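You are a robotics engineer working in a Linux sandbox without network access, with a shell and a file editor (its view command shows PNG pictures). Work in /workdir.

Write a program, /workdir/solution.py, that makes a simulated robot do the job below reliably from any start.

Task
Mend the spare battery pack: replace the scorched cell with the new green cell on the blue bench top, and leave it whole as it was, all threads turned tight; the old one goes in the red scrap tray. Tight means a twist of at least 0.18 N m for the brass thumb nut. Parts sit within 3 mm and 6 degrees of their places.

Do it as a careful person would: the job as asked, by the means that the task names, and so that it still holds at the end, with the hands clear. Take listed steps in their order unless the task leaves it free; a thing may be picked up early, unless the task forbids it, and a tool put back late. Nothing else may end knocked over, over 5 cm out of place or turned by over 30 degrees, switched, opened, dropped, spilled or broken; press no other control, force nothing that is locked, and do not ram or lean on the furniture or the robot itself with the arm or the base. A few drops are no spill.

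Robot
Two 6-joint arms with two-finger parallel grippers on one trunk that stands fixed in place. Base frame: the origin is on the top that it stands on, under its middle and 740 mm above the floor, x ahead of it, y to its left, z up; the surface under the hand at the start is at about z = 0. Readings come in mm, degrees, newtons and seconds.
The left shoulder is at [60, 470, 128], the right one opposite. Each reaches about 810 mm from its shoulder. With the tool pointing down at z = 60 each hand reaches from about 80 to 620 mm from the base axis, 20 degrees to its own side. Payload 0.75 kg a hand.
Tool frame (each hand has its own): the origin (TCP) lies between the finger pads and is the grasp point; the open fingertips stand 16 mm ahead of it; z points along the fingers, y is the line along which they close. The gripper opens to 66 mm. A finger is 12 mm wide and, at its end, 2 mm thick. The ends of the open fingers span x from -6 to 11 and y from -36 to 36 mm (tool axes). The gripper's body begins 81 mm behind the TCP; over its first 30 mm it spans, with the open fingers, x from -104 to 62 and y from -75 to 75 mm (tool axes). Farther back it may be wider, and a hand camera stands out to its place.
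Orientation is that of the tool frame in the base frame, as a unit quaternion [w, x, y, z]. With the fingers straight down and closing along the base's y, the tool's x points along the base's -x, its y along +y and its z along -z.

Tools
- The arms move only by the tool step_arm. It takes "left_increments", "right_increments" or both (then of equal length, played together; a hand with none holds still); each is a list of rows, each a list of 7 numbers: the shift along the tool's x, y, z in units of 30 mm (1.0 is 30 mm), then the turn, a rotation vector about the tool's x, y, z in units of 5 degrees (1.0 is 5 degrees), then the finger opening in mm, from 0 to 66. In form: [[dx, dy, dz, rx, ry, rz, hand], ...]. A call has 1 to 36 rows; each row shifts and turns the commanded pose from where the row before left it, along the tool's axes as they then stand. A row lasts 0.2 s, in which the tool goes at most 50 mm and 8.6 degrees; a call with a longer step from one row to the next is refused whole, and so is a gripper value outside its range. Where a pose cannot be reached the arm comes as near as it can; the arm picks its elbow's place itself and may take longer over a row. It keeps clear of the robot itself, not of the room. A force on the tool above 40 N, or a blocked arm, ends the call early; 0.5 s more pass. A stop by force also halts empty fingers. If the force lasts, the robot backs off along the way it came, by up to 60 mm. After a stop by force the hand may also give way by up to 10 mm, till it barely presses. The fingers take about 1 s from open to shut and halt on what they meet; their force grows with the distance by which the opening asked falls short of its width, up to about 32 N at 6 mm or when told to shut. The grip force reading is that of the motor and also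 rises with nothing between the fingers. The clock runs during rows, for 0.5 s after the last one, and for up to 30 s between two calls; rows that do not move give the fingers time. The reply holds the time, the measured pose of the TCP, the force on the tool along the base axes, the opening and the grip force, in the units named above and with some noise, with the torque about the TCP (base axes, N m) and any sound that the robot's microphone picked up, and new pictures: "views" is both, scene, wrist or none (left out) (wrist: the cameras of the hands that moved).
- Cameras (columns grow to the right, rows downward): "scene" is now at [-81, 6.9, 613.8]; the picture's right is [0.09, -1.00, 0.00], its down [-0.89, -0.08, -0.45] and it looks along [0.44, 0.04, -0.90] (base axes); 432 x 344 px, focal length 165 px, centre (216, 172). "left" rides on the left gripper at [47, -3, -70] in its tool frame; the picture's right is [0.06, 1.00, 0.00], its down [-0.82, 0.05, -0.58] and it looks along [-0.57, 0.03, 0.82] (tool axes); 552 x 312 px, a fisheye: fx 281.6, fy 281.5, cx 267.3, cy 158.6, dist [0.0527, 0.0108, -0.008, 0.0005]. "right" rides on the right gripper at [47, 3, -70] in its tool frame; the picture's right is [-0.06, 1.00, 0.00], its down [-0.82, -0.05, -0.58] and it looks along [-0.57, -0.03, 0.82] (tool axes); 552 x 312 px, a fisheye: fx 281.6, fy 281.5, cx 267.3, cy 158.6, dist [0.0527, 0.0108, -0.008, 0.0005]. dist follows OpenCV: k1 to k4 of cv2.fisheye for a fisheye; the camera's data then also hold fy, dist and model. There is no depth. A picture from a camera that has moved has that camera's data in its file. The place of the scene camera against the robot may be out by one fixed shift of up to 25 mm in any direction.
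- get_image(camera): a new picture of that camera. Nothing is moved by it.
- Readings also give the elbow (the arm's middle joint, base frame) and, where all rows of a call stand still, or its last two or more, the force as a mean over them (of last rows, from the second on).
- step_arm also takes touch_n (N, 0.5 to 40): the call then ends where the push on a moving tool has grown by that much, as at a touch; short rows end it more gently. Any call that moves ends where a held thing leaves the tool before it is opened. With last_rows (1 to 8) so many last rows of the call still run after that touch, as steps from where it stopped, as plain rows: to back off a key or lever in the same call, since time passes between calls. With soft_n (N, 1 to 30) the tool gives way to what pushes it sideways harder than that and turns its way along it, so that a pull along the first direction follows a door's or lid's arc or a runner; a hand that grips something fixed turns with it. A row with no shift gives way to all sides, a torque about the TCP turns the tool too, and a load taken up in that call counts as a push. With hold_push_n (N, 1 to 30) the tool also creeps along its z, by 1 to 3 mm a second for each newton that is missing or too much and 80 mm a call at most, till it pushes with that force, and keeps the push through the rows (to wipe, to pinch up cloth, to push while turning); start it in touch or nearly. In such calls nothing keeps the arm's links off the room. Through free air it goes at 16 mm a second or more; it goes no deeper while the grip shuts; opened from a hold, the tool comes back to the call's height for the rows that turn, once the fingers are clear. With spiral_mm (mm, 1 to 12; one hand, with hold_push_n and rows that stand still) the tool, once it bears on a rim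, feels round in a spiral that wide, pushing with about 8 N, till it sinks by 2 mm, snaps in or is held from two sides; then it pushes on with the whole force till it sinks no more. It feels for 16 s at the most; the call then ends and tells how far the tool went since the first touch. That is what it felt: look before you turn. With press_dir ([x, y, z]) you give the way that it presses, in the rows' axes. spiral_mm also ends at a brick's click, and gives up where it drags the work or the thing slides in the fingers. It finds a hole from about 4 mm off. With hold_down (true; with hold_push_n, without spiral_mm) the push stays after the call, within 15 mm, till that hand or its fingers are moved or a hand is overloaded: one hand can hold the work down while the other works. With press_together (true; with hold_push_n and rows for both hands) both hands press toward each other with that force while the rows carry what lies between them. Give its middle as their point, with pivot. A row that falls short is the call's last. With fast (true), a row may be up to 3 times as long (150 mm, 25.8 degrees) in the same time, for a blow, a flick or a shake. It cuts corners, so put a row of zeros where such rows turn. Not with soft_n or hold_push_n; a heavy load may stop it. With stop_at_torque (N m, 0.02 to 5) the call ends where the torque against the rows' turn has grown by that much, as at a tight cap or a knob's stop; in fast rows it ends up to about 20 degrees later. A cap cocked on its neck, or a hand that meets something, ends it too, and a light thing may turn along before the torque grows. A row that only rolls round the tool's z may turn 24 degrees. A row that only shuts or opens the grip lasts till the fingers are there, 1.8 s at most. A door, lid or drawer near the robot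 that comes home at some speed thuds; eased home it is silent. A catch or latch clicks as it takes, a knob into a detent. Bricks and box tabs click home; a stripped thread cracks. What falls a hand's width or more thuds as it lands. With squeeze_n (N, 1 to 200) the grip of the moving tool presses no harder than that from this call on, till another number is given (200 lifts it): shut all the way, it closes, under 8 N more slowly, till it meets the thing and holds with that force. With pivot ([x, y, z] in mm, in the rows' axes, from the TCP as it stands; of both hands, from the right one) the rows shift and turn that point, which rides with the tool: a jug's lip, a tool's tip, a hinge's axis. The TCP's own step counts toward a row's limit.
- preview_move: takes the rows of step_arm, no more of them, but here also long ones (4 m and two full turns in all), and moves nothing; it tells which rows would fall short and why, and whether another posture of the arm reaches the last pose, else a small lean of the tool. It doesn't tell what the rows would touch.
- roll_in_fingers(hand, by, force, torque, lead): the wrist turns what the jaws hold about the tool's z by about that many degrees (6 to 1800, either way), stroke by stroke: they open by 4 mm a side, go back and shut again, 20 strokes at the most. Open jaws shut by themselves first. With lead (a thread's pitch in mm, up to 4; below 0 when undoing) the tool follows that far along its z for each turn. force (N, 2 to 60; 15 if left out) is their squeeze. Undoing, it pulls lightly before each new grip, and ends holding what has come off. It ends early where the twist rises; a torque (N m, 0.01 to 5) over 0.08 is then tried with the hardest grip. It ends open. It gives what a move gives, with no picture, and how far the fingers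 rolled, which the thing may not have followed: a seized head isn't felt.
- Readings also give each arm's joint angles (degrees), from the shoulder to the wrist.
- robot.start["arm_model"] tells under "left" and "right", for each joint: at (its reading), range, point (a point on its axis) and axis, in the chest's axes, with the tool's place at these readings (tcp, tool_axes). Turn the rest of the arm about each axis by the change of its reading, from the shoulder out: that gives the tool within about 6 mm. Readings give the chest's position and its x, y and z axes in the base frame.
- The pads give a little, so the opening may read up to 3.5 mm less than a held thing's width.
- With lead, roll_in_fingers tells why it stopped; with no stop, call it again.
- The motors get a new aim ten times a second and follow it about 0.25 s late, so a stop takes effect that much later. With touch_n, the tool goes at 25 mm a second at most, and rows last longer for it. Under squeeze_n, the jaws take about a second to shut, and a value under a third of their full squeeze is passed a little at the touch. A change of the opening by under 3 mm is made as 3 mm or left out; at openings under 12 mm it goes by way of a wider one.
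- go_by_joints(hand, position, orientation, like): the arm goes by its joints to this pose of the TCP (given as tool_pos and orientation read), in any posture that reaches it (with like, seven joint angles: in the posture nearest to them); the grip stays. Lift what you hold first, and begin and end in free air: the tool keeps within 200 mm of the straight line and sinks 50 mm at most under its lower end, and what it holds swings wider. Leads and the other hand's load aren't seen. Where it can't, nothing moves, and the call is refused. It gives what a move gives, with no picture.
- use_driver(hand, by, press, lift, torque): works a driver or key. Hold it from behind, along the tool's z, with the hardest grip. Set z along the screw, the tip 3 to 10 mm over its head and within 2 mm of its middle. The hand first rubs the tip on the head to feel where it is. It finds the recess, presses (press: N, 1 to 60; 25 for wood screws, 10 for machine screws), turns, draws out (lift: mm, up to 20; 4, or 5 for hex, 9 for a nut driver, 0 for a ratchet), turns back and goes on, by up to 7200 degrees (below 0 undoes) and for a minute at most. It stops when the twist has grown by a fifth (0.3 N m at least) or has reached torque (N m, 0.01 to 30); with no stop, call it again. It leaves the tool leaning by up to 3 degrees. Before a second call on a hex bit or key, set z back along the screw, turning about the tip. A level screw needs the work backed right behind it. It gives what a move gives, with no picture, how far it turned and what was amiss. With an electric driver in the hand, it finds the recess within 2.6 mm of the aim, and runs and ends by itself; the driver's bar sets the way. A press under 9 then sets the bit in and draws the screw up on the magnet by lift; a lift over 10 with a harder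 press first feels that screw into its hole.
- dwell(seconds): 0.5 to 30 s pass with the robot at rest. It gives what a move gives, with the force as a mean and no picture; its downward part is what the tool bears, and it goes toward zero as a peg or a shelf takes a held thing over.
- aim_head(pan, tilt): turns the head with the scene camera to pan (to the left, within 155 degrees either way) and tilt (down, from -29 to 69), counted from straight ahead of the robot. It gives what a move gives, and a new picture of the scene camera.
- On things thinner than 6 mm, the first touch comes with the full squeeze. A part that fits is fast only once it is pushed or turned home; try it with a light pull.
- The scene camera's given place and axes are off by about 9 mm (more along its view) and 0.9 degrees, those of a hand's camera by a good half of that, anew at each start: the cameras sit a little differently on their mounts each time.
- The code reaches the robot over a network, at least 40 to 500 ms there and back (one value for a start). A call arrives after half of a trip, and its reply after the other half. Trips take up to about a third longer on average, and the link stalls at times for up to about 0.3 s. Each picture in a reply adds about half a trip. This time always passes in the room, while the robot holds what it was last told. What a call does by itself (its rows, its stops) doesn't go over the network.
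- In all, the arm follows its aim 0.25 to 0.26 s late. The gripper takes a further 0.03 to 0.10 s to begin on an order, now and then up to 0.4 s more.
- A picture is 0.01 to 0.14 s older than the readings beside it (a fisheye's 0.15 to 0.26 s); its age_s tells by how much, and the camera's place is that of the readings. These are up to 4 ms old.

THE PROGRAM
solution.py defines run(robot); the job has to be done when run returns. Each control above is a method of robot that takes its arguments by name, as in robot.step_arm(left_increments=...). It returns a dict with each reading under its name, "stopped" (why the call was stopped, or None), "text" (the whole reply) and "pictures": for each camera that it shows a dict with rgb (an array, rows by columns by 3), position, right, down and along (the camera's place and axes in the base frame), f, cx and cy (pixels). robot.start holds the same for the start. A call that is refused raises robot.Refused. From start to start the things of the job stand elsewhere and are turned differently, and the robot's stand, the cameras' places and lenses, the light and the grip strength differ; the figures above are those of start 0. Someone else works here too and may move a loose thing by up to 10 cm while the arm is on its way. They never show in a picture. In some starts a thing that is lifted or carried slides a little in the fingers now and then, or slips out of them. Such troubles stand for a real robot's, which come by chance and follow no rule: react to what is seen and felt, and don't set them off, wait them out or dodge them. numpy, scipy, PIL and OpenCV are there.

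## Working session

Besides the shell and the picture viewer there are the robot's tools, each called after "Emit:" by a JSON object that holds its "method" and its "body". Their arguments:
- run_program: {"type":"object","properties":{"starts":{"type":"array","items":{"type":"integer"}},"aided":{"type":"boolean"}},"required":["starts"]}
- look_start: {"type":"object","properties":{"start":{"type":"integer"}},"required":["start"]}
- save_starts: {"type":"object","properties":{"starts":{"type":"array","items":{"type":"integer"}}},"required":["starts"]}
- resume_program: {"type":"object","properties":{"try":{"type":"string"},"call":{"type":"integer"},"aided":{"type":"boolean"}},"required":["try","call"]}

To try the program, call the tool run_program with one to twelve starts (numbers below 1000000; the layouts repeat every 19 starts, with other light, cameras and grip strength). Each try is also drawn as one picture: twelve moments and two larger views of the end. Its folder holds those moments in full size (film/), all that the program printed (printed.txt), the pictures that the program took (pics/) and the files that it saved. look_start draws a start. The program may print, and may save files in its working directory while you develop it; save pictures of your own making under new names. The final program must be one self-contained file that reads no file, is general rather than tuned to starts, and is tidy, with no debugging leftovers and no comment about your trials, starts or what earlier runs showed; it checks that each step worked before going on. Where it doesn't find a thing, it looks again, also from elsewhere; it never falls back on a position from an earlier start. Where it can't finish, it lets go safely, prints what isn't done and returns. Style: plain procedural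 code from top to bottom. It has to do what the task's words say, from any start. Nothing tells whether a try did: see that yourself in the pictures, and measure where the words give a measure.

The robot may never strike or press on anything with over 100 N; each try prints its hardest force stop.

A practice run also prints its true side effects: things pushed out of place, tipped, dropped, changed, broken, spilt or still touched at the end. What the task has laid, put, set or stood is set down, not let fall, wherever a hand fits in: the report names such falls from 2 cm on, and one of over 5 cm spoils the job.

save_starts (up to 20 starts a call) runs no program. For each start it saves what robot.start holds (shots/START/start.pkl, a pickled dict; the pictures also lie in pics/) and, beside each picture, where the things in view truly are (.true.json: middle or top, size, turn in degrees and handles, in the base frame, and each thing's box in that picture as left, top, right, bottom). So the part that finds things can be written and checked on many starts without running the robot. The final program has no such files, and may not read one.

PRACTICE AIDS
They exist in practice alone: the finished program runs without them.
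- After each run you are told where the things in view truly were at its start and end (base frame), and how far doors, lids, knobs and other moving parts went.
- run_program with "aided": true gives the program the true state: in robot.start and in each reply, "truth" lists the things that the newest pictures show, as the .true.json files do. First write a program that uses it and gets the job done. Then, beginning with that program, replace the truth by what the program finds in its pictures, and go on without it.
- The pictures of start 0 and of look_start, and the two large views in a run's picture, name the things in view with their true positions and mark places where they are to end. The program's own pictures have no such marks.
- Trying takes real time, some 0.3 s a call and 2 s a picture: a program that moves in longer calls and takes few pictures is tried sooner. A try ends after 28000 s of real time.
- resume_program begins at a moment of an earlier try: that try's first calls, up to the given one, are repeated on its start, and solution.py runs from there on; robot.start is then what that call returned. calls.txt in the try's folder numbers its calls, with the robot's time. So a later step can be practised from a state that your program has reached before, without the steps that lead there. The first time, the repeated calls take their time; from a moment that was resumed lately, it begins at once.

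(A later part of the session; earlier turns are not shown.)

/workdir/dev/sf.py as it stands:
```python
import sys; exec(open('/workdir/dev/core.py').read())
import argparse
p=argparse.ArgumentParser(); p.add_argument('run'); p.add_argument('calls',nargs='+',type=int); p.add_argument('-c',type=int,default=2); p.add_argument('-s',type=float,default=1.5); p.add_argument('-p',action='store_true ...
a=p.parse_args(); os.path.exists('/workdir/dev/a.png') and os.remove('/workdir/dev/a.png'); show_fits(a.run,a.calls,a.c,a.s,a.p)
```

Emit:
{"method": "run_program", "body": {"starts": [0,1,2,3,5,6,7,8,9,10,11,12], "aided": true}}

```text
start 0: the program ran to its end; ended at 637 s after 351 calls; force stops 0; side effects: none; picture: runs/020_start0/film.png
truly, at the start (base frame, mm): battery pack base middle [175.0, 52.0, 63.0], turned -95.0 degrees; green cell middle [302.0, -79.0, 22.0], turned -90.0 degrees; battery pack hood middle [175.0, 52.0, 65.0], turned -95.0 degrees; brass thumb nut middle [183.0, 144.0, 124.0], turned -95.0 degrees; brass thumb nut middle [166.0, -39.0, 124.0], turned -95.0 degrees; scrap top [340.0, -205.0, 4.0], turned -90.0 degrees; battery leaflet middle [499.0, 217.0, 133.0], turned -82.0 degrees; red scrap tray middle [340.0, -205.0, 16.0], turned -90.0 degrees; bench meter range knob middle [474.0, 529.0, 50.0], turned to 0.0 degrees (shut 0.0, open 180.0)
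truly, at the end (base frame, mm): battery pack base middle [174.0, 52.0, 63.0], turned -95.0 degrees; green cell middle [180.0, 112.0, 49.0], turned -95.0 degrees; green cell middle [176.0, 72.0, 49.0], turned -95.0 degrees; green cell middle [302.0, -79.0, 22.0], turned -90.0 degrees; green cell middle [169.0, -8.0, 49.0], turned -96.0 degrees; yellow cell spacer middle [314.0, 204.0, 7.0], turned -89.0 degrees; contact board middle [279.0, 702.0, 11.0], turned 70.0 degrees; battery pack hood middle [55.0, 211.0, 51.0], turned -110.0 degrees; brass thumb nut middle [221.0, 284.0, 8.0], turned -103.0 degrees; brass thumb nut middle [103.0, -201.0, 8.0], turned -152.0 degrees; scorched cell middle [352.0, -191.0, 20.0], turned 0.0 degrees; scrap top [340.0, -205.0, 4.0], turned -90.0 degrees; red scrap tray middle [340.0, -205.0, 16.0], turned -90.0 degrees; battery leaflet middle [499.0, 217.0, 133.0], turned -82.0 degrees; safety goggles middle [610.0, -370.0, 37.0], turned -115.0 degrees
truly, parts that move: bench meter range knob turns from 0 (shut) to 180 (open) degrees: 0 at the start, 0 to 0 on the way, 0 at the end
0:0 1:38 2:103 3:170 4:196 5:222 6:249 Stopped: the new cell cannot be gripped. Not done: exchange the cells, put back the spacer, put back the board, put back the hood, screw on a nut, screw on a nut.
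end call 351 t 637.2

start 1: the program ran to its end; ended at 667 s after 371 calls; force stops 0; side effects: none; picture: runs/020_start1/film.png
truly, at the start (base frame, mm): battery pack base middle [254.0, 160.0, 63.0], turned -130.0 degrees; green cell middle [302.0, -79.0, 22.0], turned -90.0 degrees; battery pack hood middle [254.0, 160.0, 65.0], turned -130.0 degrees; brass thumb nut middle [313.0, 231.0, 124.0], turned -130.0 degrees; brass thumb nut middle [195.0, 90.0, 124.0], turned -130.0 degrees; scrap top [340.0, -205.0, 4.0], turned -90.0 degrees; bench meter range knob middle [474.0, 529.0, 50.0], turned to 0.0 degrees (shut 0.0, open 180.0); red scrap tray middle [340.0, -205.0, 16.0], turned -90.0 degrees; safety goggles middle [610.0, -370.0, 37.0], turned -115.0 degrees
truly, at the end (base frame, mm): battery pack base middle [254.0, 160.0, 63.0], turned -130.0 degrees; green cell middle [293.0, 206.0, 49.0], turned -130.0 degrees; green cell middle [267.0, 176.0, 49.0], turned -130.0 degrees; green cell middle [302.0, -79.0, 22.0], turned -90.0 degrees; green cell middle [215.0, 114.0, 49.0], turned -130.0 degrees; yellow cell spacer middle [259.0, 718.0, 7.0], turned -19.0 degrees; contact board middle [478.0, 340.0, 11.0], turned -139.0 degrees; battery pack hood middle [338.0, 508.0, 51.0], turned -39.0 degrees; brass thumb nut middle [356.0, 371.0, 8.0], turned -165.0 degrees; brass thumb nut middle [41.0, 192.0, 8.0], turned 160.0 degrees; scorched cell middle [343.0, -203.0, 20.0], turned -90.0 degrees; scrap top [340.0, -205.0, 4.0], turned -90.0 degrees; red scrap tray middle [340.0, -205.0, 16.0], turned -90.0 degrees; battery leaflet middle [558.0, -13.0, 133.0], turned -79.0 degrees; safety goggles middle [610.0,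 -370.0, 37.0], turned -115.0 degrees
truly, parts that move: bench meter range knob turns from 0 (shut) to 180 (open) degrees: 0 at the start, 0 to 0 on the way, 0 at the end
0:0 1:38 2:104 3:170 4:196 5:222 6:249 Stopped: the new cell cannot be gripped. Not done: exchange the cells, put back the spacer, put back the board, put back the hood, screw on a nut, screw on a nut.
end call 371 t 666.6

start 2: the program ran to its end; ended at 615 s after 295 calls; force stops 0; side effects: bp scorched is still touched; picture: runs/020_start2/film.png
truly, at the start (base frame, mm): battery pack base middle [140.0, 156.0, 63.0], turned -15.0 degrees; green cell middle [302.0, -79.0, 22.0], turned -90.0 degrees; battery pack hood middle [140.0, 156.0, 65.0], turned -15.0 degrees; brass thumb nut middle [51.0, 181.0, 124.0], turned -15.0 degrees; brass thumb nut middle [228.0, 132.0, 124.0], turned -15.0 degrees; scrap top [375.0, 38.0, 4.0], turned 11.0 degrees; bench meter range knob middle [474.0, 529.0, 50.0], turned to 0.0 degrees (shut 0.0, open 180.0); battery leaflet middle [578.0, 187.0, 133.0], turned -91.0 degrees; safety goggles middle [610.0, -370.0, 37.0], turned -115.0 degrees
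truly, at the end (base frame, mm): battery pack base middle [140.0, 157.0, 63.0], turned -15.0 degrees; green cell middle [82.0, 173.0, 49.0], turned -15.0 degrees; green cell middle [121.0, 162.0, 49.0], turned -15.0 degrees; green cell middle [302.0, -79.0, 22.0], turned -90.0 degrees; green cell middle [198.0, 141.0, 49.0], turned -15.0 degrees; yellow cell spacer middle [377.0, 245.0, 7.0], turned -120.0 degrees; contact board middle [270.0, 625.0, 11.0], turned 20.0 degrees; battery pack hood middle [275.0, 404.0, 51.0], turned 50.0 degrees; scorched cell middle [241.0, -260.0, 251.0], turned -41.0 degrees; scrap top [375.0, 38.0, 4.0], turned 11.0 degrees; red scrap tray middle [375.0, 38.0, 16.0], turned 11.0 degrees; battery leaflet middle [578.0, 187.0, 133.0], turned -91.0 degrees; safety goggles middle [610.0, -370.0, 37.0], turned -115.0 degrees
truly, parts that move: bench meter range knob turns from 0 (shut) to 180 (open) degrees: 0 at the start, 0 to 0 on the way, 0 at the end
0:0 1:38 2:103 3:169 4:197 5:223 6:250 Stopped: the right arm cannot reach [351.  25. 188.]. Not done: exchange the cells, put back the spacer, put back the board, put back the hood, screw on a nut, screw on a nut.
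end call 295 t 615.2

start 3: the program ran to its end; ended at 344 s after 173 calls; force stops 0; side effects: none; picture: runs/020_start3/film.png
truly, at the start (base frame, mm): battery pack base middle [155.0, 118.0, 63.0], turned -86.0 degrees; green cell middle [202.0, -79.0, 22.0], turned -90.0 degrees; battery pack hood middle [155.0, 118.0, 65.0], turned -86.0 degrees; brass thumb nut middle [149.0, 209.0, 124.0], turned -86.0 degrees; brass thumb nut middle [161.0, 26.0, 124.0], turned -86.0 degrees; scrap top [240.0, -205.0, 4.0], turned -90.0 degrees; battery leaflet middle [394.0, 236.0, 133.0], turned -104.0 degrees; bench meter range knob middle [374.0, 529.0, 50.0], turned to 0.0 degrees (shut 0.0, open 180.0); bench meter middle [495.0, 600.0, 45.0], turned -85.0 degrees; safety goggles middle [510.0, -370.0, 37.0], turned -115.0 degrees; red scrap tray middle [240.0, -205.0, 16.0], turned -90.0 degrees
truly, at the end (base frame, mm): battery pack base middle [155.0, 118.0, 63.0], turned -86.0 degrees; green cell middle [202.0, -79.0, 22.0], turned -90.0 degrees; battery pack hood middle [155.0, 118.0, 65.0], turned -86.0 degrees; brass thumb nut middle [-6.0, 192.0, 8.0], turned -159.0 degrees; brass thumb nut middle [161.0, 26.0, 124.0], turned -86.0 degrees; scrap top [240.0, -205.0, 4.0], turned -90.0 degrees; red scrap tray middle [240.0, -205.0, 16.0], turned -90.0 degrees; battery leaflet middle [394.0, 236.0, 133.0], turned -104.0 degrees; safety goggles middle [510.0, -370.0, 37.0], turned -115.0 degrees
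truly, parts that move: bench meter range knob turns from 0 (shut) to 180 (open) degrees: 0 at the start, 0 to 0 on the way, 0 at the end
0:0 1:38 2:102 Stopped: the hand does not get round the nut. Not done: take off a nut, take off the hood, take off the board, take off the spacer, exchange the cells, put back the spacer, put back the board, put back the hood, screw on a nut, screw on a nut.
end call 173 t 344.3

start 5: the program ran to its end; ended at 766 s after 415 calls; force stops 0; side effects: none; picture: runs/020_start5/film.png
truly, at the start (base frame, mm): battery pack base middle [178.0, 106.0, 63.0], turned -117.0 degrees; green cell middle [152.0, -129.0, 22.0], turned -90.0 degrees; battery pack hood middle [178.0, 106.0, 65.0], turned -117.0 degrees; brass thumb nut middle [220.0, 188.0, 124.0], turned -117.0 degrees; brass thumb nut middle [136.0, 24.0, 124.0], turned -117.0 degrees; scrap top [144.0, -219.0, 4.0], turned 89.0 degrees; bench meter range knob middle [324.0, 479.0, 50.0], turned to 0.0 degrees (shut 0.0, open 180.0); bench meter middle [445.0, 550.0, 45.0], turned -85.0 degrees; safety goggles middle [460.0, -420.0, 37.0], turned -115.0 degrees; red scrap tray middle [144.0, -219.0, 16.0], turned 89.0 degrees
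truly, at the end (base frame, mm): battery pack base middle [177.0, 106.0, 63.0], turned -118.0 degrees; green cell middle [205.0, 160.0, 49.0], turned -117.0 degrees; green cell middle [186.0, 124.0, 49.0], turned -118.0 degrees; green cell middle [152.0, -129.0, 22.0], turned -90.0 degrees; green cell middle [149.0, 54.0, 49.0], turned -118.0 degrees; yellow cell spacer middle [68.0, 198.0, 7.0], turned -119.0 degrees; contact board middle [398.0, 312.0, 11.0], turned -69.0 degrees; battery pack hood middle [-114.0, 246.0, 51.0], turned -159.0 degrees; brass thumb nut middle [313.0, 293.0, 8.0], turned -142.0 degrees; brass thumb nut middle [-59.0, 170.0, 8.0], turned -85.0 degrees; scorched cell middle [294.0, -269.0, 16.0], turned -3.0 degrees; scrap top [144.0, -223.0, 4.0], turned 90.0 degrees; red scrap tray middle [144.0, -223.0, 16.0], turned 90.0 degrees; battery leaflet middle [429.0, -74.0, 133.0], turned -95.0 degrees; safety goggles middle [460.0, -420.0, 37.0], turned -115.0 degrees; bench meter range knob middle [324.0, 479.0, 50.0], turned to 0.0 degrees (shut 0.0, open 180.0)
truly, parts that move: bench meter range knob turns from 0 (shut) to 180 (open) degrees: 0 at the start, 0 to 0 on the way, 0 at the end
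0:0 1:38 2:125 3:189 4:215 5:253 6:280 Stopped: the new cell cannot be gripped. Not done: exchange the cells, put back the spacer, put back the board, put back the hood, screw on a nut, screw on a nut.
end call 415 t 765.9

start 6: the program ran to its end; ended at 589 s after 289 calls; force stops 0; side effects: bp scorched is still touched; picture: runs/020_start6/film.png
truly, at the start (base frame, mm): battery pack base middle [226.0, 257.0, 63.0], turned -112.0 degrees; green cell middle [202.0, -79.0, 22.0], turned -90.0 degrees; battery pack hood middle [226.0, 257.0, 65.0], turned -112.0 degrees; brass thumb nut middle [260.0, 342.0, 124.0], turned -112.0 degrees; brass thumb nut middle [192.0, 171.0, 124.0], turned -112.0 degrees; scrap top [240.0, -205.0, 4.0], turned -90.0 degrees; bench meter range knob middle [374.0, 529.0, 50.0], turned to 0.0 degrees (shut 0.0, open 180.0); battery leaflet middle [454.0, 165.0, 133.0], turned -96.0 degrees; bench meter middle [495.0, 600.0, 45.0], turned -85.0 degrees; safety goggles middle [510.0, -370.0, 37.0], turned -115.0 degrees; red scrap tray middle [240.0, -205.0, 16.0], turned -90.0 degrees
truly, at the end (base frame, mm): battery pack base middle [225.0, 257.0, 63.0], turned -112.0 degrees; green cell middle [247.0, 313.0, 49.0], turned -112.0 degrees; green cell middle [233.0, 276.0, 49.0], turned -112.0 degrees; green cell middle [202.0, -79.0, 22.0], turned -90.0 degrees; green cell middle [203.0, 201.0, 49.0], turned -112.0 degrees; yellow cell spacer middle [48.0, 122.0, 7.0], turned 149.0 degrees; contact board middle [274.0, 538.0, 11.0], turned -81.0 degrees; battery pack hood middle [-120.0, 303.0, 51.0], turned 169.0 degrees; brass thumb nut middle [-110.0, 205.0, 8.0], turned 95.0 degrees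; brass thumb nut middle [39.0, 213.0, 8.0], turned 174.0 degrees; scorched cell middle [197.0, 32.0, 191.0], turned -1.0 degrees; scrap top [240.0, -205.0, 4.0], turned -90.0 degrees; battery leaflet middle [454.0, 165.0, 133.0], turned -96.0 degrees; red scrap tray middle [240.0, -205.0, 16.0], turned -90.0 degrees
truly, parts that move: bench meter range knob turns from 0 (shut) to 180 (open) degrees: 0 at the start, 0 to 0 on the way, 0 at the end
0:0 1:38 2:102 3:166 4:192 5:218 6:245 Stopped: the right hand does not get hold of the old cell. Not done: exchange the cells, put back the spacer, put back the board, put back the hood, screw on a nut, screw on a nut.
end call 289 t 589.0

start 7: the program ran to its end; ended at 755 s after 360 calls; force stops 0; side effects: scorched cell was let fall 4 cm into its place; picture: runs/020_start7/film.png
truly, at the start (base frame, mm): battery pack base middle [211.0, 180.0, 63.0], turned -132.0 degrees; green cell middle [152.0, -129.0, 22.0], turned -90.0 degrees; battery pack hood middle [211.0, 180.0, 65.0], turned -132.0 degrees; brass thumb nut middle [272.0, 249.0, 124.0], turned -132.0 degrees; brass thumb nut middle [150.0, 111.0, 124.0], turned -132.0 degrees; scrap top [190.0, -255.0, 4.0], turned -90.0 degrees; bench meter range knob middle [324.0, 479.0, 50.0], turned to 0.0 degrees (shut 0.0, open 180.0); safety goggles middle [460.0, -420.0, 37.0], turned -115.0 degrees; bench meter middle [445.0, 550.0, 45.0], turned -85.0 degrees; red scrap tray middle [190.0, -255.0, 16.0], turned -90.0 degrees
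truly, at the end (base frame, mm): battery pack base middle [210.0, 180.0, 63.0], turned -132.0 degrees; green cell middle [250.0, 225.0, 49.0], turned -132.0 degrees; green cell middle [224.0, 195.0, 49.0], turned -132.0 degrees; green cell middle [152.0, -129.0, 22.0], turned -90.0 degrees; green cell middle [170.0, 136.0, 49.0], turned -132.0 degrees; yellow cell spacer middle [26.0, 250.0, 7.0], turned -40.0 degrees; contact board middle [276.0, 430.0, 11.0], turned -60.0 degrees; battery pack hood middle [-123.0, 212.0, 51.0], turned 110.0 degrees; brass thumb nut middle [-5.0, 194.0, 8.0], turned 152.0 degrees; scorched cell middle [101.0, -201.0, 16.0], turned 28.0 degrees; scrap top [196.0, -249.0, 4.0], turned -92.0 degrees; red scrap tray middle [196.0, -249.0, 16.0], turned -92.0 degrees; battery leaflet middle [457.0, 19.0, 133.0], turned -87.0 degrees; safety goggles middle [460.0, -420.0, 37.0], turned -115.0 degrees
truly, parts that move: bench meter range knob turns from 0 (shut) to 180 (open) degrees: 0 at the start, 0 to 0 on the way, 0 at the end
0:0 1:38 2:106 3:174 4:200 5:228 6:255 Stopped: the new cell cannot be gripped. Not done: exchange the cells, put back the spacer, put back the board, put back the hood, screw on a nut, screw on a nut.
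end call 360 t 754.4

start 8: the program ran to its end; ended at 712 s after 369 calls; force stops 0; side effects: none; picture: runs/020_start8/film.png
truly, at the start (base frame, mm): battery pack base middle [156.0, 162.0, 63.0], turned -53.0 degrees; green cell middle [202.0, -79.0, 22.0], turned -90.0 degrees; battery pack hood middle [156.0, 162.0, 65.0], turned -53.0 degrees; brass thumb nut middle [101.0, 236.0, 124.0], turned -53.0 degrees; brass thumb nut middle [211.0, 88.0, 124.0], turned -53.0 degrees; scrap top [240.0, -205.0, 4.0], turned -90.0 degrees; bench meter range knob middle [374.0, 529.0, 50.0], turned to 0.0 degrees (shut 0.0, open 180.0); bench meter middle [495.0, 600.0, 45.0], turned -85.0 degrees; safety goggles middle [510.0, -370.0, 37.0], turned -115.0 degrees; battery leaflet middle [482.0, 114.0, 133.0], turned -94.0 degrees; red scrap tray middle [240.0, -205.0, 16.0], turned -90.0 degrees
truly, at the end (base frame, mm): battery pack base middle [156.0, 162.0, 63.0], turned -53.0 degrees; green cell middle [121.0, 211.0, 49.0], turned -53.0 degrees; green cell middle [145.0, 178.0, 49.0], turned -53.0 degrees; green cell middle [202.0, -79.0, 22.0], turned -90.0 degrees; green cell middle [192.0, 114.0, 49.0], turned -53.0 degrees; yellow cell spacer middle [250.0, 720.0, 7.0], turned 71.0 degrees; contact board middle [292.0, 419.0, 11.0], turned -60.0 degrees; battery pack hood middle [-116.0, 286.0, 51.0], turned -180.0 degrees; brass thumb nut middle [-86.0, 188.0, 8.0], turned -151.0 degrees; brass thumb nut middle [259.0, 310.0, 8.0], turned -54.0 degrees; scorched cell middle [241.0, -216.0, 20.0], turned -91.0 degrees; scrap top [239.0, -210.0, 4.0], turned -90.0 degrees; red scrap tray middle [239.0, -210.0, 16.0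], turned -90.0 degrees; battery leaflet middle [482.0, 114.0, 133.0], turned -94.0 degrees; safety goggles middle [510.0, -370.0, 37.0], turned -115.0 degrees
truly, parts that move: bench meter range knob turns from 0 (shut) to 180 (open) degrees: 0 at the start, 0 to 0 on the way, 0 at the end
0:0 1:38 2:102 3:176 4:202 5:230 6:257 Stopped: the new cell cannot be gripped. Not done: exchange the cells, put back the spacer, put back the board, put back the hood, screw on a nut, screw on a nut.
end call 369 t 711.7

start 9: the program ran to its end; ended at 620 s after 320 calls; force stops 1, the hardest at 48 N; side effects: bp scorched is still touched; picture: runs/020_start9/film.png
truly, at the start (base frame, mm): battery pack base middle [111.0, 149.0, 63.0], turned -84.0 degrees; green cell middle [102.0, -79.0, 22.0], turned -90.0 degrees; battery pack hood middle [111.0, 149.0, 65.0], turned -84.0 degrees; brass thumb nut middle [102.0, 241.0, 124.0], turned -84.0 degrees; brass thumb nut middle [121.0, 58.0, 124.0], turned -84.0 degrees; scrap top [140.0, -205.0, 4.0], turned -90.0 degrees; battery leaflet middle [402.0, 197.0, 133.0], turned -87.0 degrees; bench meter range knob middle [274.0, 529.0, 50.0], turned to 0.0 degrees (shut 0.0, open 180.0); bench meter middle [395.0, 600.0, 45.0], turned -85.0 degrees; safety goggles middle [410.0, -370.0, 37.0], turned -115.0 degrees; red scrap tray middle [140.0, -205.0, 16.0], turned -90.0 degrees
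truly, at the end (base frame, mm): battery pack base middle [111.0, 149.0, 63.0], turned -84.0 degrees; green cell middle [105.0, 209.0, 49.0], turned -84.0 degrees; green cell middle [109.0, 169.0, 49.0], turned -84.0 degrees; green cell middle [102.0, -79.0, 22.0], turned -90.0 degrees; green cell middle [118.0, 90.0, 49.0], turned -84.0 degrees; yellow cell spacer middle [224.0, 321.0, 7.0], turned 91.0 degrees; contact board middle [-123.0, 125.0, 16.0], turned 178.0 degrees; battery pack hood middle [-126.0, 285.0, 51.0], turned -169.0 degrees; brass thumb nut middle [-84.0, 188.0, 8.0], turned -173.0 degrees; brass thumb nut middle [-35.0, 132.0, 8.0], turned -124.0 degrees; scorched cell middle [197.0, 31.0, 188.0], turned -3.0 degrees; scrap top [140.0, -205.0, 4.0], turned -90.0 degrees; battery leaflet middle [402.0, 197.0, 133.0], turned -87.0 degrees; red scrap tray middle [140.0, -205.0, 16.0], turned -90.0 degrees
truly, parts that move: bench meter range knob turns from 0 (shut) to 180 (open) degrees: 0 at the start, 0 to 0 on the way, 0 at the end
0:0 1:38 2:102 3:197 4:222 5:251 6:277 Stopped: the right hand does not get hold of the old cell. Not done: exchange the cells, put back the spacer, put back the board, put back the hood, screw on a nut, screw on a nut.
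end call 320 t 619.8

start 10: the program ran to its end; ended at 697 s after 355 calls; force stops 1, the hardest at 54 N; side effects: none; picture: runs/020_start10/film.png
truly, at the start (base frame, mm): battery pack base middle [168.0, 178.0, 63.0], turned -122.0 degrees; green cell middle [152.0, -129.0, 22.0], turned -90.0 degrees; battery pack hood middle [168.0, 178.0, 65.0], turned -122.0 degrees; brass thumb nut middle [217.0, 256.0, 124.0], turned -122.0 degrees; brass thumb nut middle [119.0, 100.0, 124.0], turned -122.0 degrees; scrap top [190.0, -255.0, 4.0], turned -90.0 degrees; bench meter range knob middle [324.0, 479.0, 50.0], turned to 0.0 degrees (shut 0.0, open 180.0); bench meter middle [445.0, 550.0, 45.0], turned -85.0 degrees; safety goggles middle [460.0, -420.0, 37.0], turned -115.0 degrees; red scrap tray middle [190.0, -255.0, 16.0], turned -90.0 degrees
truly, at the end (base frame, mm): battery pack base middle [168.0, 178.0, 63.0], turned -122.0 degrees; green cell middle [200.0, 229.0, 49.0], turned -122.0 degrees; green cell middle [178.0, 195.0, 49.0], turned -122.0 degrees; green cell middle [152.0, -129.0, 22.0], turned -90.0 degrees; green cell middle [136.0, 128.0, 49.0], turned -122.0 degrees; yellow cell spacer middle [-118.0, 111.0, 7.0], turned 179.0 degrees; contact board middle [273.0, 97.0, 11.0], turned -120.0 degrees; battery pack hood middle [-77.0, 261.0, 51.0], turned -170.0 degrees; brass thumb nut middle [312.0, 359.0, 8.0], turned -164.0 degrees; brass thumb nut middle [-56.0, 172.0, 8.0], turned 134.0 degrees; scorched cell middle [201.0, -269.0, 33.0], turned -5.0 degrees; scrap top [185.0, -253.0, 4.0], turned -91.0 degrees; red scrap tray middle [185.0, -253.0, 16.0], turned -91.0 degrees; battery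 leaflet middle [459.0, 31.0, 133.0], turned -95.0 degrees; safety goggles middle [460.0, -420.0, 37.0], turned -115.0 degrees
truly, parts that move: bench meter range knob turns from 0 (shut) to 180 (open) degrees: 0 at the start, 0 to 0 on the way, 0 at the end
0:0 1:38 2:104 3:168 4:194 5:220 6:247 Stopped: the new cell cannot be gripped. Not done: exchange the cells, put back the spacer, put back the board, put back the hood, screw on a nut, screw on a nut.
end call 355 t 696.7

start 11: the program ran to its end; ended at 728 s after 397 calls; force stops 0; side effects: none; picture: runs/020_start11/film.png
truly, at the start (base frame, mm): battery pack base middle [297.0, 115.0, 63.0], turned -146.0 degrees; green cell middle [302.0, -79.0, 22.0], turned -90.0 degrees; battery pack hood middle [297.0, 115.0, 65.0], turned -146.0 degrees; brass thumb nut middle [373.0, 165.0, 124.0], turned -146.0 degrees; brass thumb nut middle [220.0, 64.0, 124.0], turned -146.0 degrees; scrap top [340.0, -205.0, 4.0], turned -90.0 degrees; red scrap tray middle [340.0, -205.0, 16.0], turned -90.0 degrees; battery leaflet middle [595.0, 13.0, 133.0], turned -88.0 degrees; bench meter range knob middle [474.0, 529.0, 50.0], turned to 0.0 degrees (shut 0.0, open 180.0)
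truly, at the end (base frame, mm): battery pack base middle [296.0, 116.0, 63.0], turned -146.0 degrees; green cell middle [346.0, 149.0, 49.0], turned -146.0 degrees; green cell middle [312.0, 127.0, 49.0], turned -146.0 degrees; green cell middle [302.0, -79.0, 22.0], turned -90.0 degrees; green cell middle [246.0, 83.0, 49.0], turned -146.0 degrees; yellow cell spacer middle [314.0, 568.0, 7.0], turned -91.0 degrees; contact board middle [436.0, 358.0, 11.0], turned -90.0 degrees; battery pack hood middle [235.0, 308.0, 51.0], turned -110.0 degrees; brass thumb nut middle [351.0, 339.0, 8.0], turned -173.0 degrees; brass thumb nut middle [94.0, 170.0, 8.0], turned 120.0 degrees; scorched cell middle [346.0, -191.0, 20.0], turned -1.0 degrees; scrap top [340.0, -205.0, 4.0], turned -90.0 degrees; red scrap tray middle [340.0, -205.0, 16.0], turned -90.0 degrees; battery leaflet middle [595.0, 13.0, 133.0], turned -88.0 degrees; safety goggles middle [610.0, -370.0, 37.0], turned -115.0 degrees
truly, parts that move: bench meter range knob turns from 0 (shut) to 180 (open) degrees: 0 at the start, 0 to 0 on the way, 0 at the end
0:0 1:38 2:129 3:205 4:231 5:257 6:284 Stopped: the new cell cannot be gripped. Not done: exchange the cells, put back the spacer, put back the board, put back the hood, screw on a nut, screw on a nut.
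end call 397 t 727.9

start 12: the program ran to its end; ended at 806 s after 421 calls; force stops 0; side effects: bp scorched is still touched; picture: runs/020_start12/film.png
truly, at the start (base frame, mm): battery pack base middle [48.0, 194.0, 63.0], turned -112.0 degrees; green cell middle [102.0, -79.0, 22.0], turned -90.0 degrees; battery pack hood middle [48.0, 194.0, 65.0], turned -112.0 degrees; brass thumb nut middle [82.0, 280.0, 124.0], turned -112.0 degrees; brass thumb nut middle [14.0, 109.0, 124.0], turned -112.0 degrees; scrap top [140.0, -205.0, 4.0], turned -90.0 degrees; safety goggles middle [410.0, -370.0, 37.0], turned -115.0 degrees; bench meter range knob middle [274.0, 529.0, 50.0], turned to 0.0 degrees (shut 0.0, open 180.0); bench meter middle [395.0, 600.0, 45.0], turned -85.0 degrees; battery leaflet middle [390.0, 28.0, 133.0], turned -96.0 degrees; red scrap tray middle [140.0, -205.0, 16.0], turned -90.0 degrees
truly, at the end (base frame, mm): battery pack base middle [48.0, 195.0, 63.0], turned -112.0 degrees; green cell middle [70.0, 251.0, 49.0], turned -112.0 degrees; green cell middle [56.0, 214.0, 49.0], turned -112.0 degrees; green cell middle [102.0, -79.0, 22.0], turned -90.0 degrees; green cell middle [26.0, 139.0, 49.0], turned -112.0 degrees; yellow cell spacer middle [131.0, 747.0, 7.0], turned 68.0 degrees; contact board middle [-119.0, 300.0, 11.0], turned -172.0 degrees; battery pack hood middle [362.0, 359.0, 51.0], turned -11.0 degrees; brass thumb nut middle [220.0, 176.0, 8.0], turned 161.0 degrees; brass thumb nut middle [-108.0, 200.0, 8.0], turned 80.0 degrees; scorched cell middle [311.0, -197.0, 299.0], turned -61.0 degrees; scrap top [140.0, -205.0, 4.0], turned -90.0 degrees; battery leaflet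 middle [390.0, 28.0, 133.0], turned -96.0 degrees; safety goggles middle [410.0, -370.0, 37.0], turned -115.0 degrees; red scrap tray middle [140.0, -205.0, 16.0], turned -90.0 degrees
truly, parts that move: bench meter range knob turns from 0 (shut) to 180 (open) degrees: 0 at the start, 0 to 0 on the way, 0 at the end
0:0 1:42 2:198 3:264 4:290 5:316 6:348 Stopped: the scrap tray cannot be found. Not done: exchange the cells, put back the spacer, put back the board, put back the hood, screw on a nut, screw on a nut.
end call 421 t 806.2
```

```bash
cd /workdir; for s in 0 5 7; do echo "--- $s"; sed -n '/== 6/,$p' runs/020_start$s/log.txt | cut -c1-150 | head -48; done
```

```text
--- 0
== 6 exchange the cells call 249 t 497.0 cpu 91
  [252] l pack [166.7  49.6  -0. ] 83.9 d [-0.83 -0.61  0.01  0.02  0.02 -0.13] 0.89/0.92/539 0.89/0.92/537 0.89/0.92/537 e [ 0.13 -0.2  -0.24  1.32  
  [252] slots {'red': array([ 0.,  0.,  0., 30.]), 'dark': array([ 0., 30., 14.,  0.]), 'seen': array([30., 30., 30., 30.])}
  [254] l pack [166.7  49.7   0. ] 83.9 d [ 0.01  0.06  0.02  0.02  0.01 -0.01] 0.88/0.96/555t 0.88/0.96/558 0.88/0.96/558 e [ 0.15 -0.21 -0.22  1.34 
  [254] slots {'red': array([ 0.,  0.,  0., 60.]), 'dark': array([ 0., 60., 17.,  0.]), 'seen': array([37., 60., 60., 60.])}
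  [258] l pack [166.8  49.7  -0. ] 84.0 d [ 0.12  0.08 -0.01 -0.01 -0.01  0.04] 0.87/0.97/306t 0.87/0.97/307 0.87/0.97/306 e [ 0.18 -0.22 -0.21  1.33 
  [263] l settle 1 [-1.05 -0.08  0.16  0.07  0.21  0.18] F [0.3, -1.9, 2.3]
  [264] l pack [167.   49.9  -0. ] 84.0 d [ 0.22  0.16 -0.01 -0.01 -0.02  0.02] 0.81/0.92/247t 0.81/0.92/249 0.81/0.92/248 e [ 0.22 -0.26 -0.18  1.29 
  [266] l settle glide [ 0.02 -0.65  0.52  0.16 -0.06  0.01] F [-0.3, -0.5, 1.8]
  [268] l hold old cell w 31.1 [-0.13  1.02  0.38 -0.    0.08  0.1 ] 0.61/0.54/47 0.59/0.73/43 0.63/0.53/51
  [270] l hold old cell w 31.1 [-4.09  0.11 -0.57 -0.08 -4.43 -0.  ] 0.90/0.57/106 0.88/0.57/102 0.82/0.66/90
  [275] l hold old cell w 31.1 [-0.25  0.03  0.23 -0.21  0.04 -0.06] 0.87/0.58/103
  [277] r old cell [202.5  12.6 157.8] 0.1 d [ 2.38  8.62 -2.92 -1.32 -0.33  0.33] 0.79/0.43/69 0.79/0.43/70 0.64/0.57/44
  [281] r settle 1 [ 0.22 -0.62  1.08 -0.19  0.19  0.17] F [-1.6, -5.1, -0.9]
  [282] r old cell [202.   11.5 157.9] 0.1 d [-0.28 -1.23  0.88  0.16  0.08 -0.08] 0.79/0.41/72 0.79/0.41/72 0.57/0.62/37
  [284] r settle glide [-0.34 -0.56 -0.48  0.36 -0.22  0.04] F [-1.9, -4.5, -0.1]
  [288] r hold old cell w 30.0 [-0.17 -0.4  -1.29  0.03 -0.67 -0.13] 0.76/0.27/83 0.80/0.21/101 0.80/0.20/100
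  [290] r NO scrap tray 
  [290] r NO scrap tray 0.44/0.01/12 0.35/0.64/2 0.14/0.46/1
  [292] r scrap tray [ 346.6 -188.9    0. ] -89.3 d  0.56/0.56/39 0.50/0.38/39 0.31/0.40/12
  [295] r hold old cell w 30.0 [ 0.18  0.15 -0.5  -0.01 -0.23 -0.02] 0.72/0.48/87 0.75/0.48/93 0.75/0.46/89
  [298] r settle glide [ 0.01 -0.18  0.26  0.19 -0.08 -0.02] F [0.7, 0.3, 2.0]
  [303] r new cell [262.8 -76.9  22.1] -179.5 d  0.86/0.67/124 0.20/0.34/6 0.24/0.34/4
  [307] r new cell [262.9 -77.   20.3] -179.0 d [ 0.64 -0.26 -1.71 -0.    0.34  0.07] 0.70/0.87/84 0.70/0.87/84 0.33/0.52/18
  [314] r settle 2 [ 1.16 -0.67  0.79  0.11 -0.05  0.02] F [1.2, 1.0, 1.8]
  [315] r new cell [263.4 -77.1  19.8] -176.2 d [ 0.37  0.05 -0.08  0.   -0.05  0.16] 0.69/0.90/85 0.69/0.90/84 0.30/0.64/13
  [318] r settle glide [-0.01 -0.38  0.14 -0.2   0.3   0.26] F [0.0, 0.0, 2.0]
  [324] r new cell [263.7 -77.1  19.4] -177.0 d [ 0.33 -0.04 -0.38 -0.    0.21 -0.03] 0.69/0.88/86 0.69/0.88/85 0.33/0.62/17
  [329] r settle 1 [-0.   -0.08 -1.04  0.09  0.37  0.16] F [1.0, 1.0, 2.3]
  [330] r new cell [263.6 -77.2  19.8] -176.0 d [-0.2  -0.02  0.41  0.   -0.14 -0.06] 0.69/0.89/84 0.68/0.89/84 0.36/0.71/23
  [332] r settle glide [ 0.55 -0.31  0.41 -0.15 -0.2  -0.27] F [0.1, 0.7, 0.9]
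  [338] r new cell [263.7 -77.2  19.2] -177.5 d [ 0.06 -0.01 -0.76 -0.    0.15  0.04] 0.68/0.90/83 0.69/0.90/84 0.38/0.56/24
  [342] r settle 1 [-0.14  0.18 -0.38 -0.24 -0.23  0.18] F [1.2, 2.2, 2.0]
  [343] r new cell [263.6 -77.3  19.5] -176.0 d [-0.03 -0.11  0.53  0.   -0.15 -0.06] 0.68/0.89/83 0.68/0.89/83 0.33/0.64/19
  [346] r settle glide [ 1.09 -0.2   0.44  0.03 -0.04 -0.14] F [0.6, 0.4, 3.2]
  [349] STOPPED the new cell cannot be gripped
--- 5
== 6 exchange the cells call 280 t 555.9 cpu 105
  [283] l pack [178.8 107.7  -0.6] 61.5 d [ 1.02 -0.5   0.03  0.07  0.08 -0.04] 0.90/0.99/636 0.90/0.99/641 0.90/0.99/636 e [ 1.56  0.15  0.4  -2.74 -
  [283] slots {'red': array([ 0.,  0.,  0., 30.]), 'dark': array([ 0., 30., 10.,  0.]), 'seen': array([30., 30., 30., 30.])}
  [287] l pack [178.7 107.7  -0.6] 61.4 d [-0.09  0.03  0.03  0.01  0.04 -0.1 ] 0.91/0.83/327t 0.91/0.83/327 0.91/0.83/326 e [ 1.53  0.2   0.39 -2.8  
  [291] l settle 1 [-0.19 -0.2  -2.07  0.17 -0.3  -0.27] F [0.1, -2.0, 1.7]
  [292] l pack [178.7 107.3  -0.6] 61.4 d [ 0.   -0.34 -0.01 -0.03  0.01  0.  ] 0.90/0.90/290t 0.90/0.90/294 0.90/0.90/293 e [ 1.51  0.22  0.44 -2.79 
  [294] l settle glide [ 0.3  -0.19  0.9  -0.29 -0.06  0.09] F [0.8, -0.2, 1.9]
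  [296] l hold old cell w 31.0 [ 0.07 -0.17  0.22  0.26  0.03  0.01] 0.56/0.56/41 0.56/0.56/41 0.53/0.56/38
  [298] l hold old cell w 31.0 [-2.16  0.36  0.22 -0.25 -1.91 -0.01] 0.90/0.58/99 0.93/0.59/112 0.92/0.59/109
  [303] l hold old cell w 31.0 [-0.59 -0.03  0.46 -0.12 -0.18 -0.02] 0.94/0.61/117
  [305] r old cell [199.6   8.5 158.9] 0.3 d [ 0.48  2.85 -1.52 -0.94 -0.32  0.31] 0.82/0.59/76 0.82/0.59/76 0.65/0.78/46
  [309] r settle 1 [-0.03 -0.64 -0.42 -0.18 -0.   -0.08] F [-1.6, -4.4, -1.0]
  [310] r old cell [198.8   7.3 159.5] 0.3 d [-0.7  -1.45  0.84 -0.36  0.02 -0.02] 0.77/0.35/69 0.77/0.35/69 0.49/0.80/27
  [312] r settle glide [-0.06 -0.36 -0.4  -0.09 -0.06  0.07] F [-1.0, -5.1, -0.4]
  [316] r hold old cell w 29.9 [ 0.72 -0.14 -1.36  0.01 -1.66 -0.18] 0.78/0.45/89 0.79/0.38/90 0.64/0.46/58
  [318] r NO scrap tray 0.50/0.22/38
  [318] r NO scrap tray 0.26/0.25/13 0.35/0.41/9 0.32/0.13/10
  [320] r NO scrap tray 
  [320] r NO scrap tray 0.47/0.08/15 0.19/-0.11/3 0.00/1.00/0
  [322] r NO scrap tray 0.08/0.93/0 0.00/1.00/0 0.00/1.00/0
  [322] r NO scrap tray 0.08/0.93/0 0.00/1.00/0 0.00/1.00/0
  [324] r NO scrap tray 0.60/0.15/72
  [324] r NO scrap tray 0.52/0.32/25 0.21/0.19/9 0.39/-0.05/11
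  [326] r scrap tray [ 292.5 -273.8    0. ] 87.0 d  0.57/0.69/10 0.51/0.45/9 0.40/0.26/6
  [329] r hold old cell w 29.2 [-0.34  0.05 -3.19 -0.01  3.94 -0.12] 0.76/0.40/86 0.76/0.40/85 0.75/0.39/83
  [332] r settle glide [ 0.69  0.97  0.49  0.22 -0.15  0.15] F [0.1, 1.4, 2.2]
  [337] r new cell [ 117.9 -122.7   20.8] 179.2 d  0.88/0.66/101 0.64/0.64/56 0.30/0.40/12
  [341] r new cell [ 115.7 -125.3   20. ] -169.9 d [-1.88 -2.33  0.18  0.    0.13 -0.01] 0.73/0.77/96 0.67/0.87/79 0.31/0.56/17
  [346] r settle 1 [-0.01  0.24 -0.48 -0.03 -0.13 -0.24] F [0.5, 2.3, 1.7]
  [347] r new cell [ 114.8 -127.7   20. ] -163.5 d [-0.69 -2.08 -0.05 -0.   -0.11  0.88] 0.71/0.82/96 0.66/0.87/78 0.28/0.48/14
  [349] r settle 0 [ 0.72 -0.16  0.97  0.08 -0.    0.3 ] F [0.2, 0.8, 1.8]
  [350] r new cell [ 116.5 -128.    19. ] -171.0 d [ 1.82 -0.04 -0.98  0.    0.27 -0.68] 0.80/0.87/121 0.71/0.84/97 0.26/0.70/12
  [352] r settle 0 [-0.54  0.57  0.1   0.11  0.01 -0.25] F [-0.1, 1.0, 2.5]
  [353] r new cell [ 115.  -128.    19.8] -171.4 d [-1.29 -0.31  1.06  0.   -0.01  0.63] 0.71/0.85/97 0.66/0.87/82 0.33/0.70/20
  [356] r new cell [ 114.9 -127.3   20.8] -171.2 d [ 0.07  1.05  0.62 -0.    0.11 -0.2 ] 0.79/0.82/119 0.78/0.82/116 0.30/0.51/18
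  [361] r settle 1 [-0.2  -0.49 -1.16 -0.38 -0.27  0.2 ] F [0.0, -1.2, 2.2]
  [362] r new cell [ 116.6 -127.9   19.5] -171.9 d [ 1.74 -0.58 -1.42  0.    0.13 -0.48] 0.76/0.87/107 0.68/0.86/90 0.25/0.48/12
  [366] r settle 1 [-0.21 -0.18 -0.3   0.17 -0.11 -0.03] F [0.0, 0.6, 2.5]
  [367] r new cell [ 115.1 -126.5   20.2] -174.4 d [-1.38  1.01  1.16  0.    0.07 -0.56] 0.67/0.85/85 0.64/0.88/76 0.41/0.60/31
  [369] r settle 0 [ 0.72  0.18 -0.25 -0.29  0.08 -0.01] F [1.2, 0.8, 1.8]
  [370] r new cell [ 116.6 -127.4   19.3] -172.8 d [ 1.67 -0.66 -1.31 -0.   -0.07 -0.1 ] 0.76/0.87/110 0.70/0.86/92 0.24/0.61/12
  [373] r new cell [ 116.6 -126.8   19.6] -174.3 d [0.1  0.33 0.68 0.   0.15 0.95] 0.72/0.85/98 0.66/0.89/82 0.29/0.63/18
  [377] r settle 1 [-0.43 -0.16 -0.37  0.03 -0.12  0.18] F [0.2, 0.3, 2.0]
  [378] r new cell [ 116.6 -127.9   19.2] -172.7 d [ 0.1  -1.09 -0.59 -0.   -0.08 -0.15] 0.76/0.87/109 0.70/0.86/92 0.39/0.67/28
  [381] r settle glide [ 0.57 -0.02  0.27 -0.22 -0.13 -0.03] F [0.2, 1.7, 1.4]
  [387] r new cell [ 115.9 -127.    20.2] -172.3 d [-0.52  0.87  1.17 -0.   -0.1   0.17] 0.73/0.83/100 0.63/0.89/74 0.31/0.63/16
  [391] r settle 1 [-0.35  0.68 -0.69 -0.12 -0.08  0.36] F [0.9, 0.9, 2.5]
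  [392] r new cell [ 116.2 -127.4   19.4] -171.5 d [ 0.39 -0.23 -1.08 -0.    0.02 -0.8 ] 0.77/0.87/112 0.70/0.86/94 0.43/0.60/35
--- 7
== 6 exchange the cells call 255 t 573.8 cpu 94
  [258] l pack [214.  178.3   0.3] 48.2 d [-0.22 -0.92  0.02  0.08  0.05 -0.  ] 0.82/0.96/500 0.82/0.96/503 0.82/0.96/500 e [-0.32  0.12 -0.57  0.96 -
  [258] slots {'red': array([ 0.,  0.,  0., 30.]), 'dark': array([ 0., 30.,  0.,  0.]), 'seen': array([20., 30., 30., 30.])}
  [262] l pack [214.2 178.4   0.3] 48.2 d [ 0.22  0.14  0.02 -0.    0.02  0.  ] 0.83/1.00/287t 0.85/1.00/295 0.85/1.00/294 e [-0.28  0.17 -0.58  0.94 
  [267] l settle 1 [-0.01 -0.28 -0.8  -0.09 -0.11  0.12] F [-0.7, -1.9, 2.8]
  [268] l pack [214.4 178.4   0.3] 48.2 d [ 0.13 -0.03 -0.   -0.01  0.02 -0.  ] 0.82/0.95/256t 0.82/0.95/257 0.82/0.95/257 e [-0.28  0.18 -0.58  0.91 
  [270] l settle glide [ 0.44  0.07  0.71  0.   -0.2  -0.01] F [0.1, -1.0, 1.6]
  [272] l hold old cell w 31.0 [-7.41 -1.58 -0.14  2.16 -7.08  0.17] 0.68/0.60/55 0.62/0.49/49 0.63/0.52/48
  [274] l hold old cell w 31.0 [ 0.54 -0.55 -0.14  0.46  0.18  0.13] 0.71/0.66/65 0.83/0.44/89 0.73/0.66/68
  [279] l hold old cell w 31.0 [ 6.1   2.45  1.54 -2.13  6.92 -0.12] 0.93/0.62/109 0.81/0.70/82 0.68/0.72/57
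  [281] r old cell [189.4  33.4 161.5] -4.9 d [-3.67 24.79 -1.04  1.19 -0.4   0.14] 0.74/0.49/61 0.62/0.50/44 0.47/0.29/24
  [286] r settle 1 [-0.    0.27  0.47  0.1  -0.04  0.11] F [-1.8, -4.5, -0.5]
  [287] r old cell [190.1  27.8 163.1] -4.7 d [ 0.91 -6.65  1.36  0.78 -0.22  0.06] 0.57/0.67/36 0.56/0.71/34 0.54/0.48/33
  [291] r settle 1 [-0.39 -0.09  0.57  0.14  0.06  0.1 ] F [-1.9, -2.4, -0.1]
  [292] r old cell [190.4  28.1 164.4] -5.1 d [-0.15  0.93  0.95 -1.7   0.57 -0.2 ] 0.62/0.73/43 0.62/0.73/43 0.46/0.37/23
  [295] r settle glide [ 0.57 -0.42 -0.56 -0.22 -0.14  0.27] F [-1.6, -4.8, -0.9]
  [299] r hold old cell w 27.6 [-3.65 -0.85 -2.4   0.1   0.08  0.07] 0.55/0.59/41 0.53/0.61/39 0.48/0.59/32
  [301] r NO scrap tray 0.49/0.08/46
  [301] r NO scrap tray 0.58/-0.07/43 0.43/0.17/19 0.33/0.55/7
  [303] r NO scrap tray 
  [303] r scrap tray [  97.1 -181.1    0.2] -54.0 d  0.51/0.52/19 0.32/0.16/15 0.32/0.26/9
  [306] r hold old cell w 27.6 [ 2.36 -0.84  1.63  0.05 -3.36 -1.47] 0.54/0.60/38 0.52/0.49/38 0.53/0.50/38
  [307] r settle glide [ 1.91 -1.54 24.28  0.89 -0.07  0.17] F [-0.8, -2.8, 14.1]
  [312] r new cell [ 110.9 -132.4   22.9] -179.3 d  0.86/0.72/122 0.61/0.61/61 0.46/0.32/35
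  [316] r new cell [ 111.3 -130.8   23.7] 168.1 d [ 1.01  1.45 -0.35 -0.01  0.49 -0.3 ] 0.79/0.77/119 0.79/0.77/119 0.37/0.61/25
  [321] r settle 1 [-0.48 -0.23 -0.04  0.2   0.26 -0.1 ] F [-1.3, 1.3, 2.4]
  [322] r new cell [ 111.8 -129.3   23.8] 170.4 d [ 0.66  1.38  0.18 -0.    0.02 -0.02] 0.74/0.85/104 0.68/0.89/87 0.27/0.42/13
  [325] r settle glide [ 0.09 -0.23  0.61 -0.25 -0.07  0.12] F [0.3, 0.9, 1.5]
  [331] r new cell [ 112.  -130.3   22.6] 152.9 d [ 0.1  -1.04 -1.17  0.   -0.45 -0.03] 0.82/0.81/128 0.84/0.83/134 0.42/0.54/32
  [336] r settle 1 [ 0.09  0.28 -0.59 -0.07  0.08  0.17] F [0.1, 0.9, 2.2]
  [337] r new cell [ 112.5 -129.9   21.6] 13.3 d [ 0.1   0.15 -0.6   0.01 -0.66  0.09] 0.83/0.85/129 0.39/1.00/28 0.26/0.57/12
  [340] r settle glide [ 0.18 -0.03  0.15  0.01 -0.14  0.09] F [1.0, 0.0, 1.8]
  [346] r new cell [ 112.6 -130.1   21. ] 10.3 d [-0.18 -0.55 -0.38  0.   -0.06  0.01] 0.87/0.80/146 0.87/0.81/145 0.42/0.53/33
  [351] r settle 1 [-0.31  0.13  0.3  -0.12  0.15  0.  ] F [0.0, 1.0, 1.9]
  [352] r new cell [ 112.9 -129.3   21.1] 10.1 d [ 0.3   0.78  0.25  0.   -0.01 -0.05] 0.82/0.86/129 0.73/0.90/98 0.39/0.62/27
  [355] r settle glide [ 0.3  -0.21  0.31 -0.13 -0.1  -0.09] F [0.4, 2.1, 1.7]
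  [358] STOPPED the new cell cannot be gripped
```

```bash
cd /workdir; python3 dev/sf.py 020_start0 268 277 282 288 290 292 303 315 -c 2 -s 1.3; python3 - <<'E'
import pickle,numpy as np
np.set_printoptions(suppress=True, precision=1, linewidth=200)
for t in pickle.load(open('/workdir/runs/020_start0/trace.pkl','rb')):
    if 316<=t['call']<=322: print(t['call'],t['tool'][:3,3],t['F'],t['width'],t['grip'],t['by'][-3:])
E
```

```text
316 [283.4 -77.5  54.5] [0.4, 1.5, 2.4] 44.0 0.1 ['exchange_cells', 'approach', 'glide']
317 [282.7 -77.   39.5] [0.6, 1.3, 2.2] 44.0 0.1 ['exchange_cells', 'approach', 'glide']
318 [282.5 -77.2  25.8] [0.0, 0.0, 2.0] 44.0 0.1 ['exchange_cells', 'approach', 'glide']
319 [282.6 -77.4  25.3] [0.9, 1.3, 9.2] 35.9 31.8 ['exchange_cells', 'close_on', 'set_opening']
320 [282.6 -77.9  24.1] [1.6, 2.1, 1.3] 47.7 0.2 ['exchange_cells', 'close_on', 'set_opening']
321 [280.  -81.1  59. ] [0.7, 0.5, -3.1] 47.7 0.0 ['exchange_cells', 'shift', 'drive']
322 [279.9 -80.8  59.7] [1.5, 1.6, -2.5] 44.0 0.0 ['run', 'exchange_cells', 'set_opening']
```

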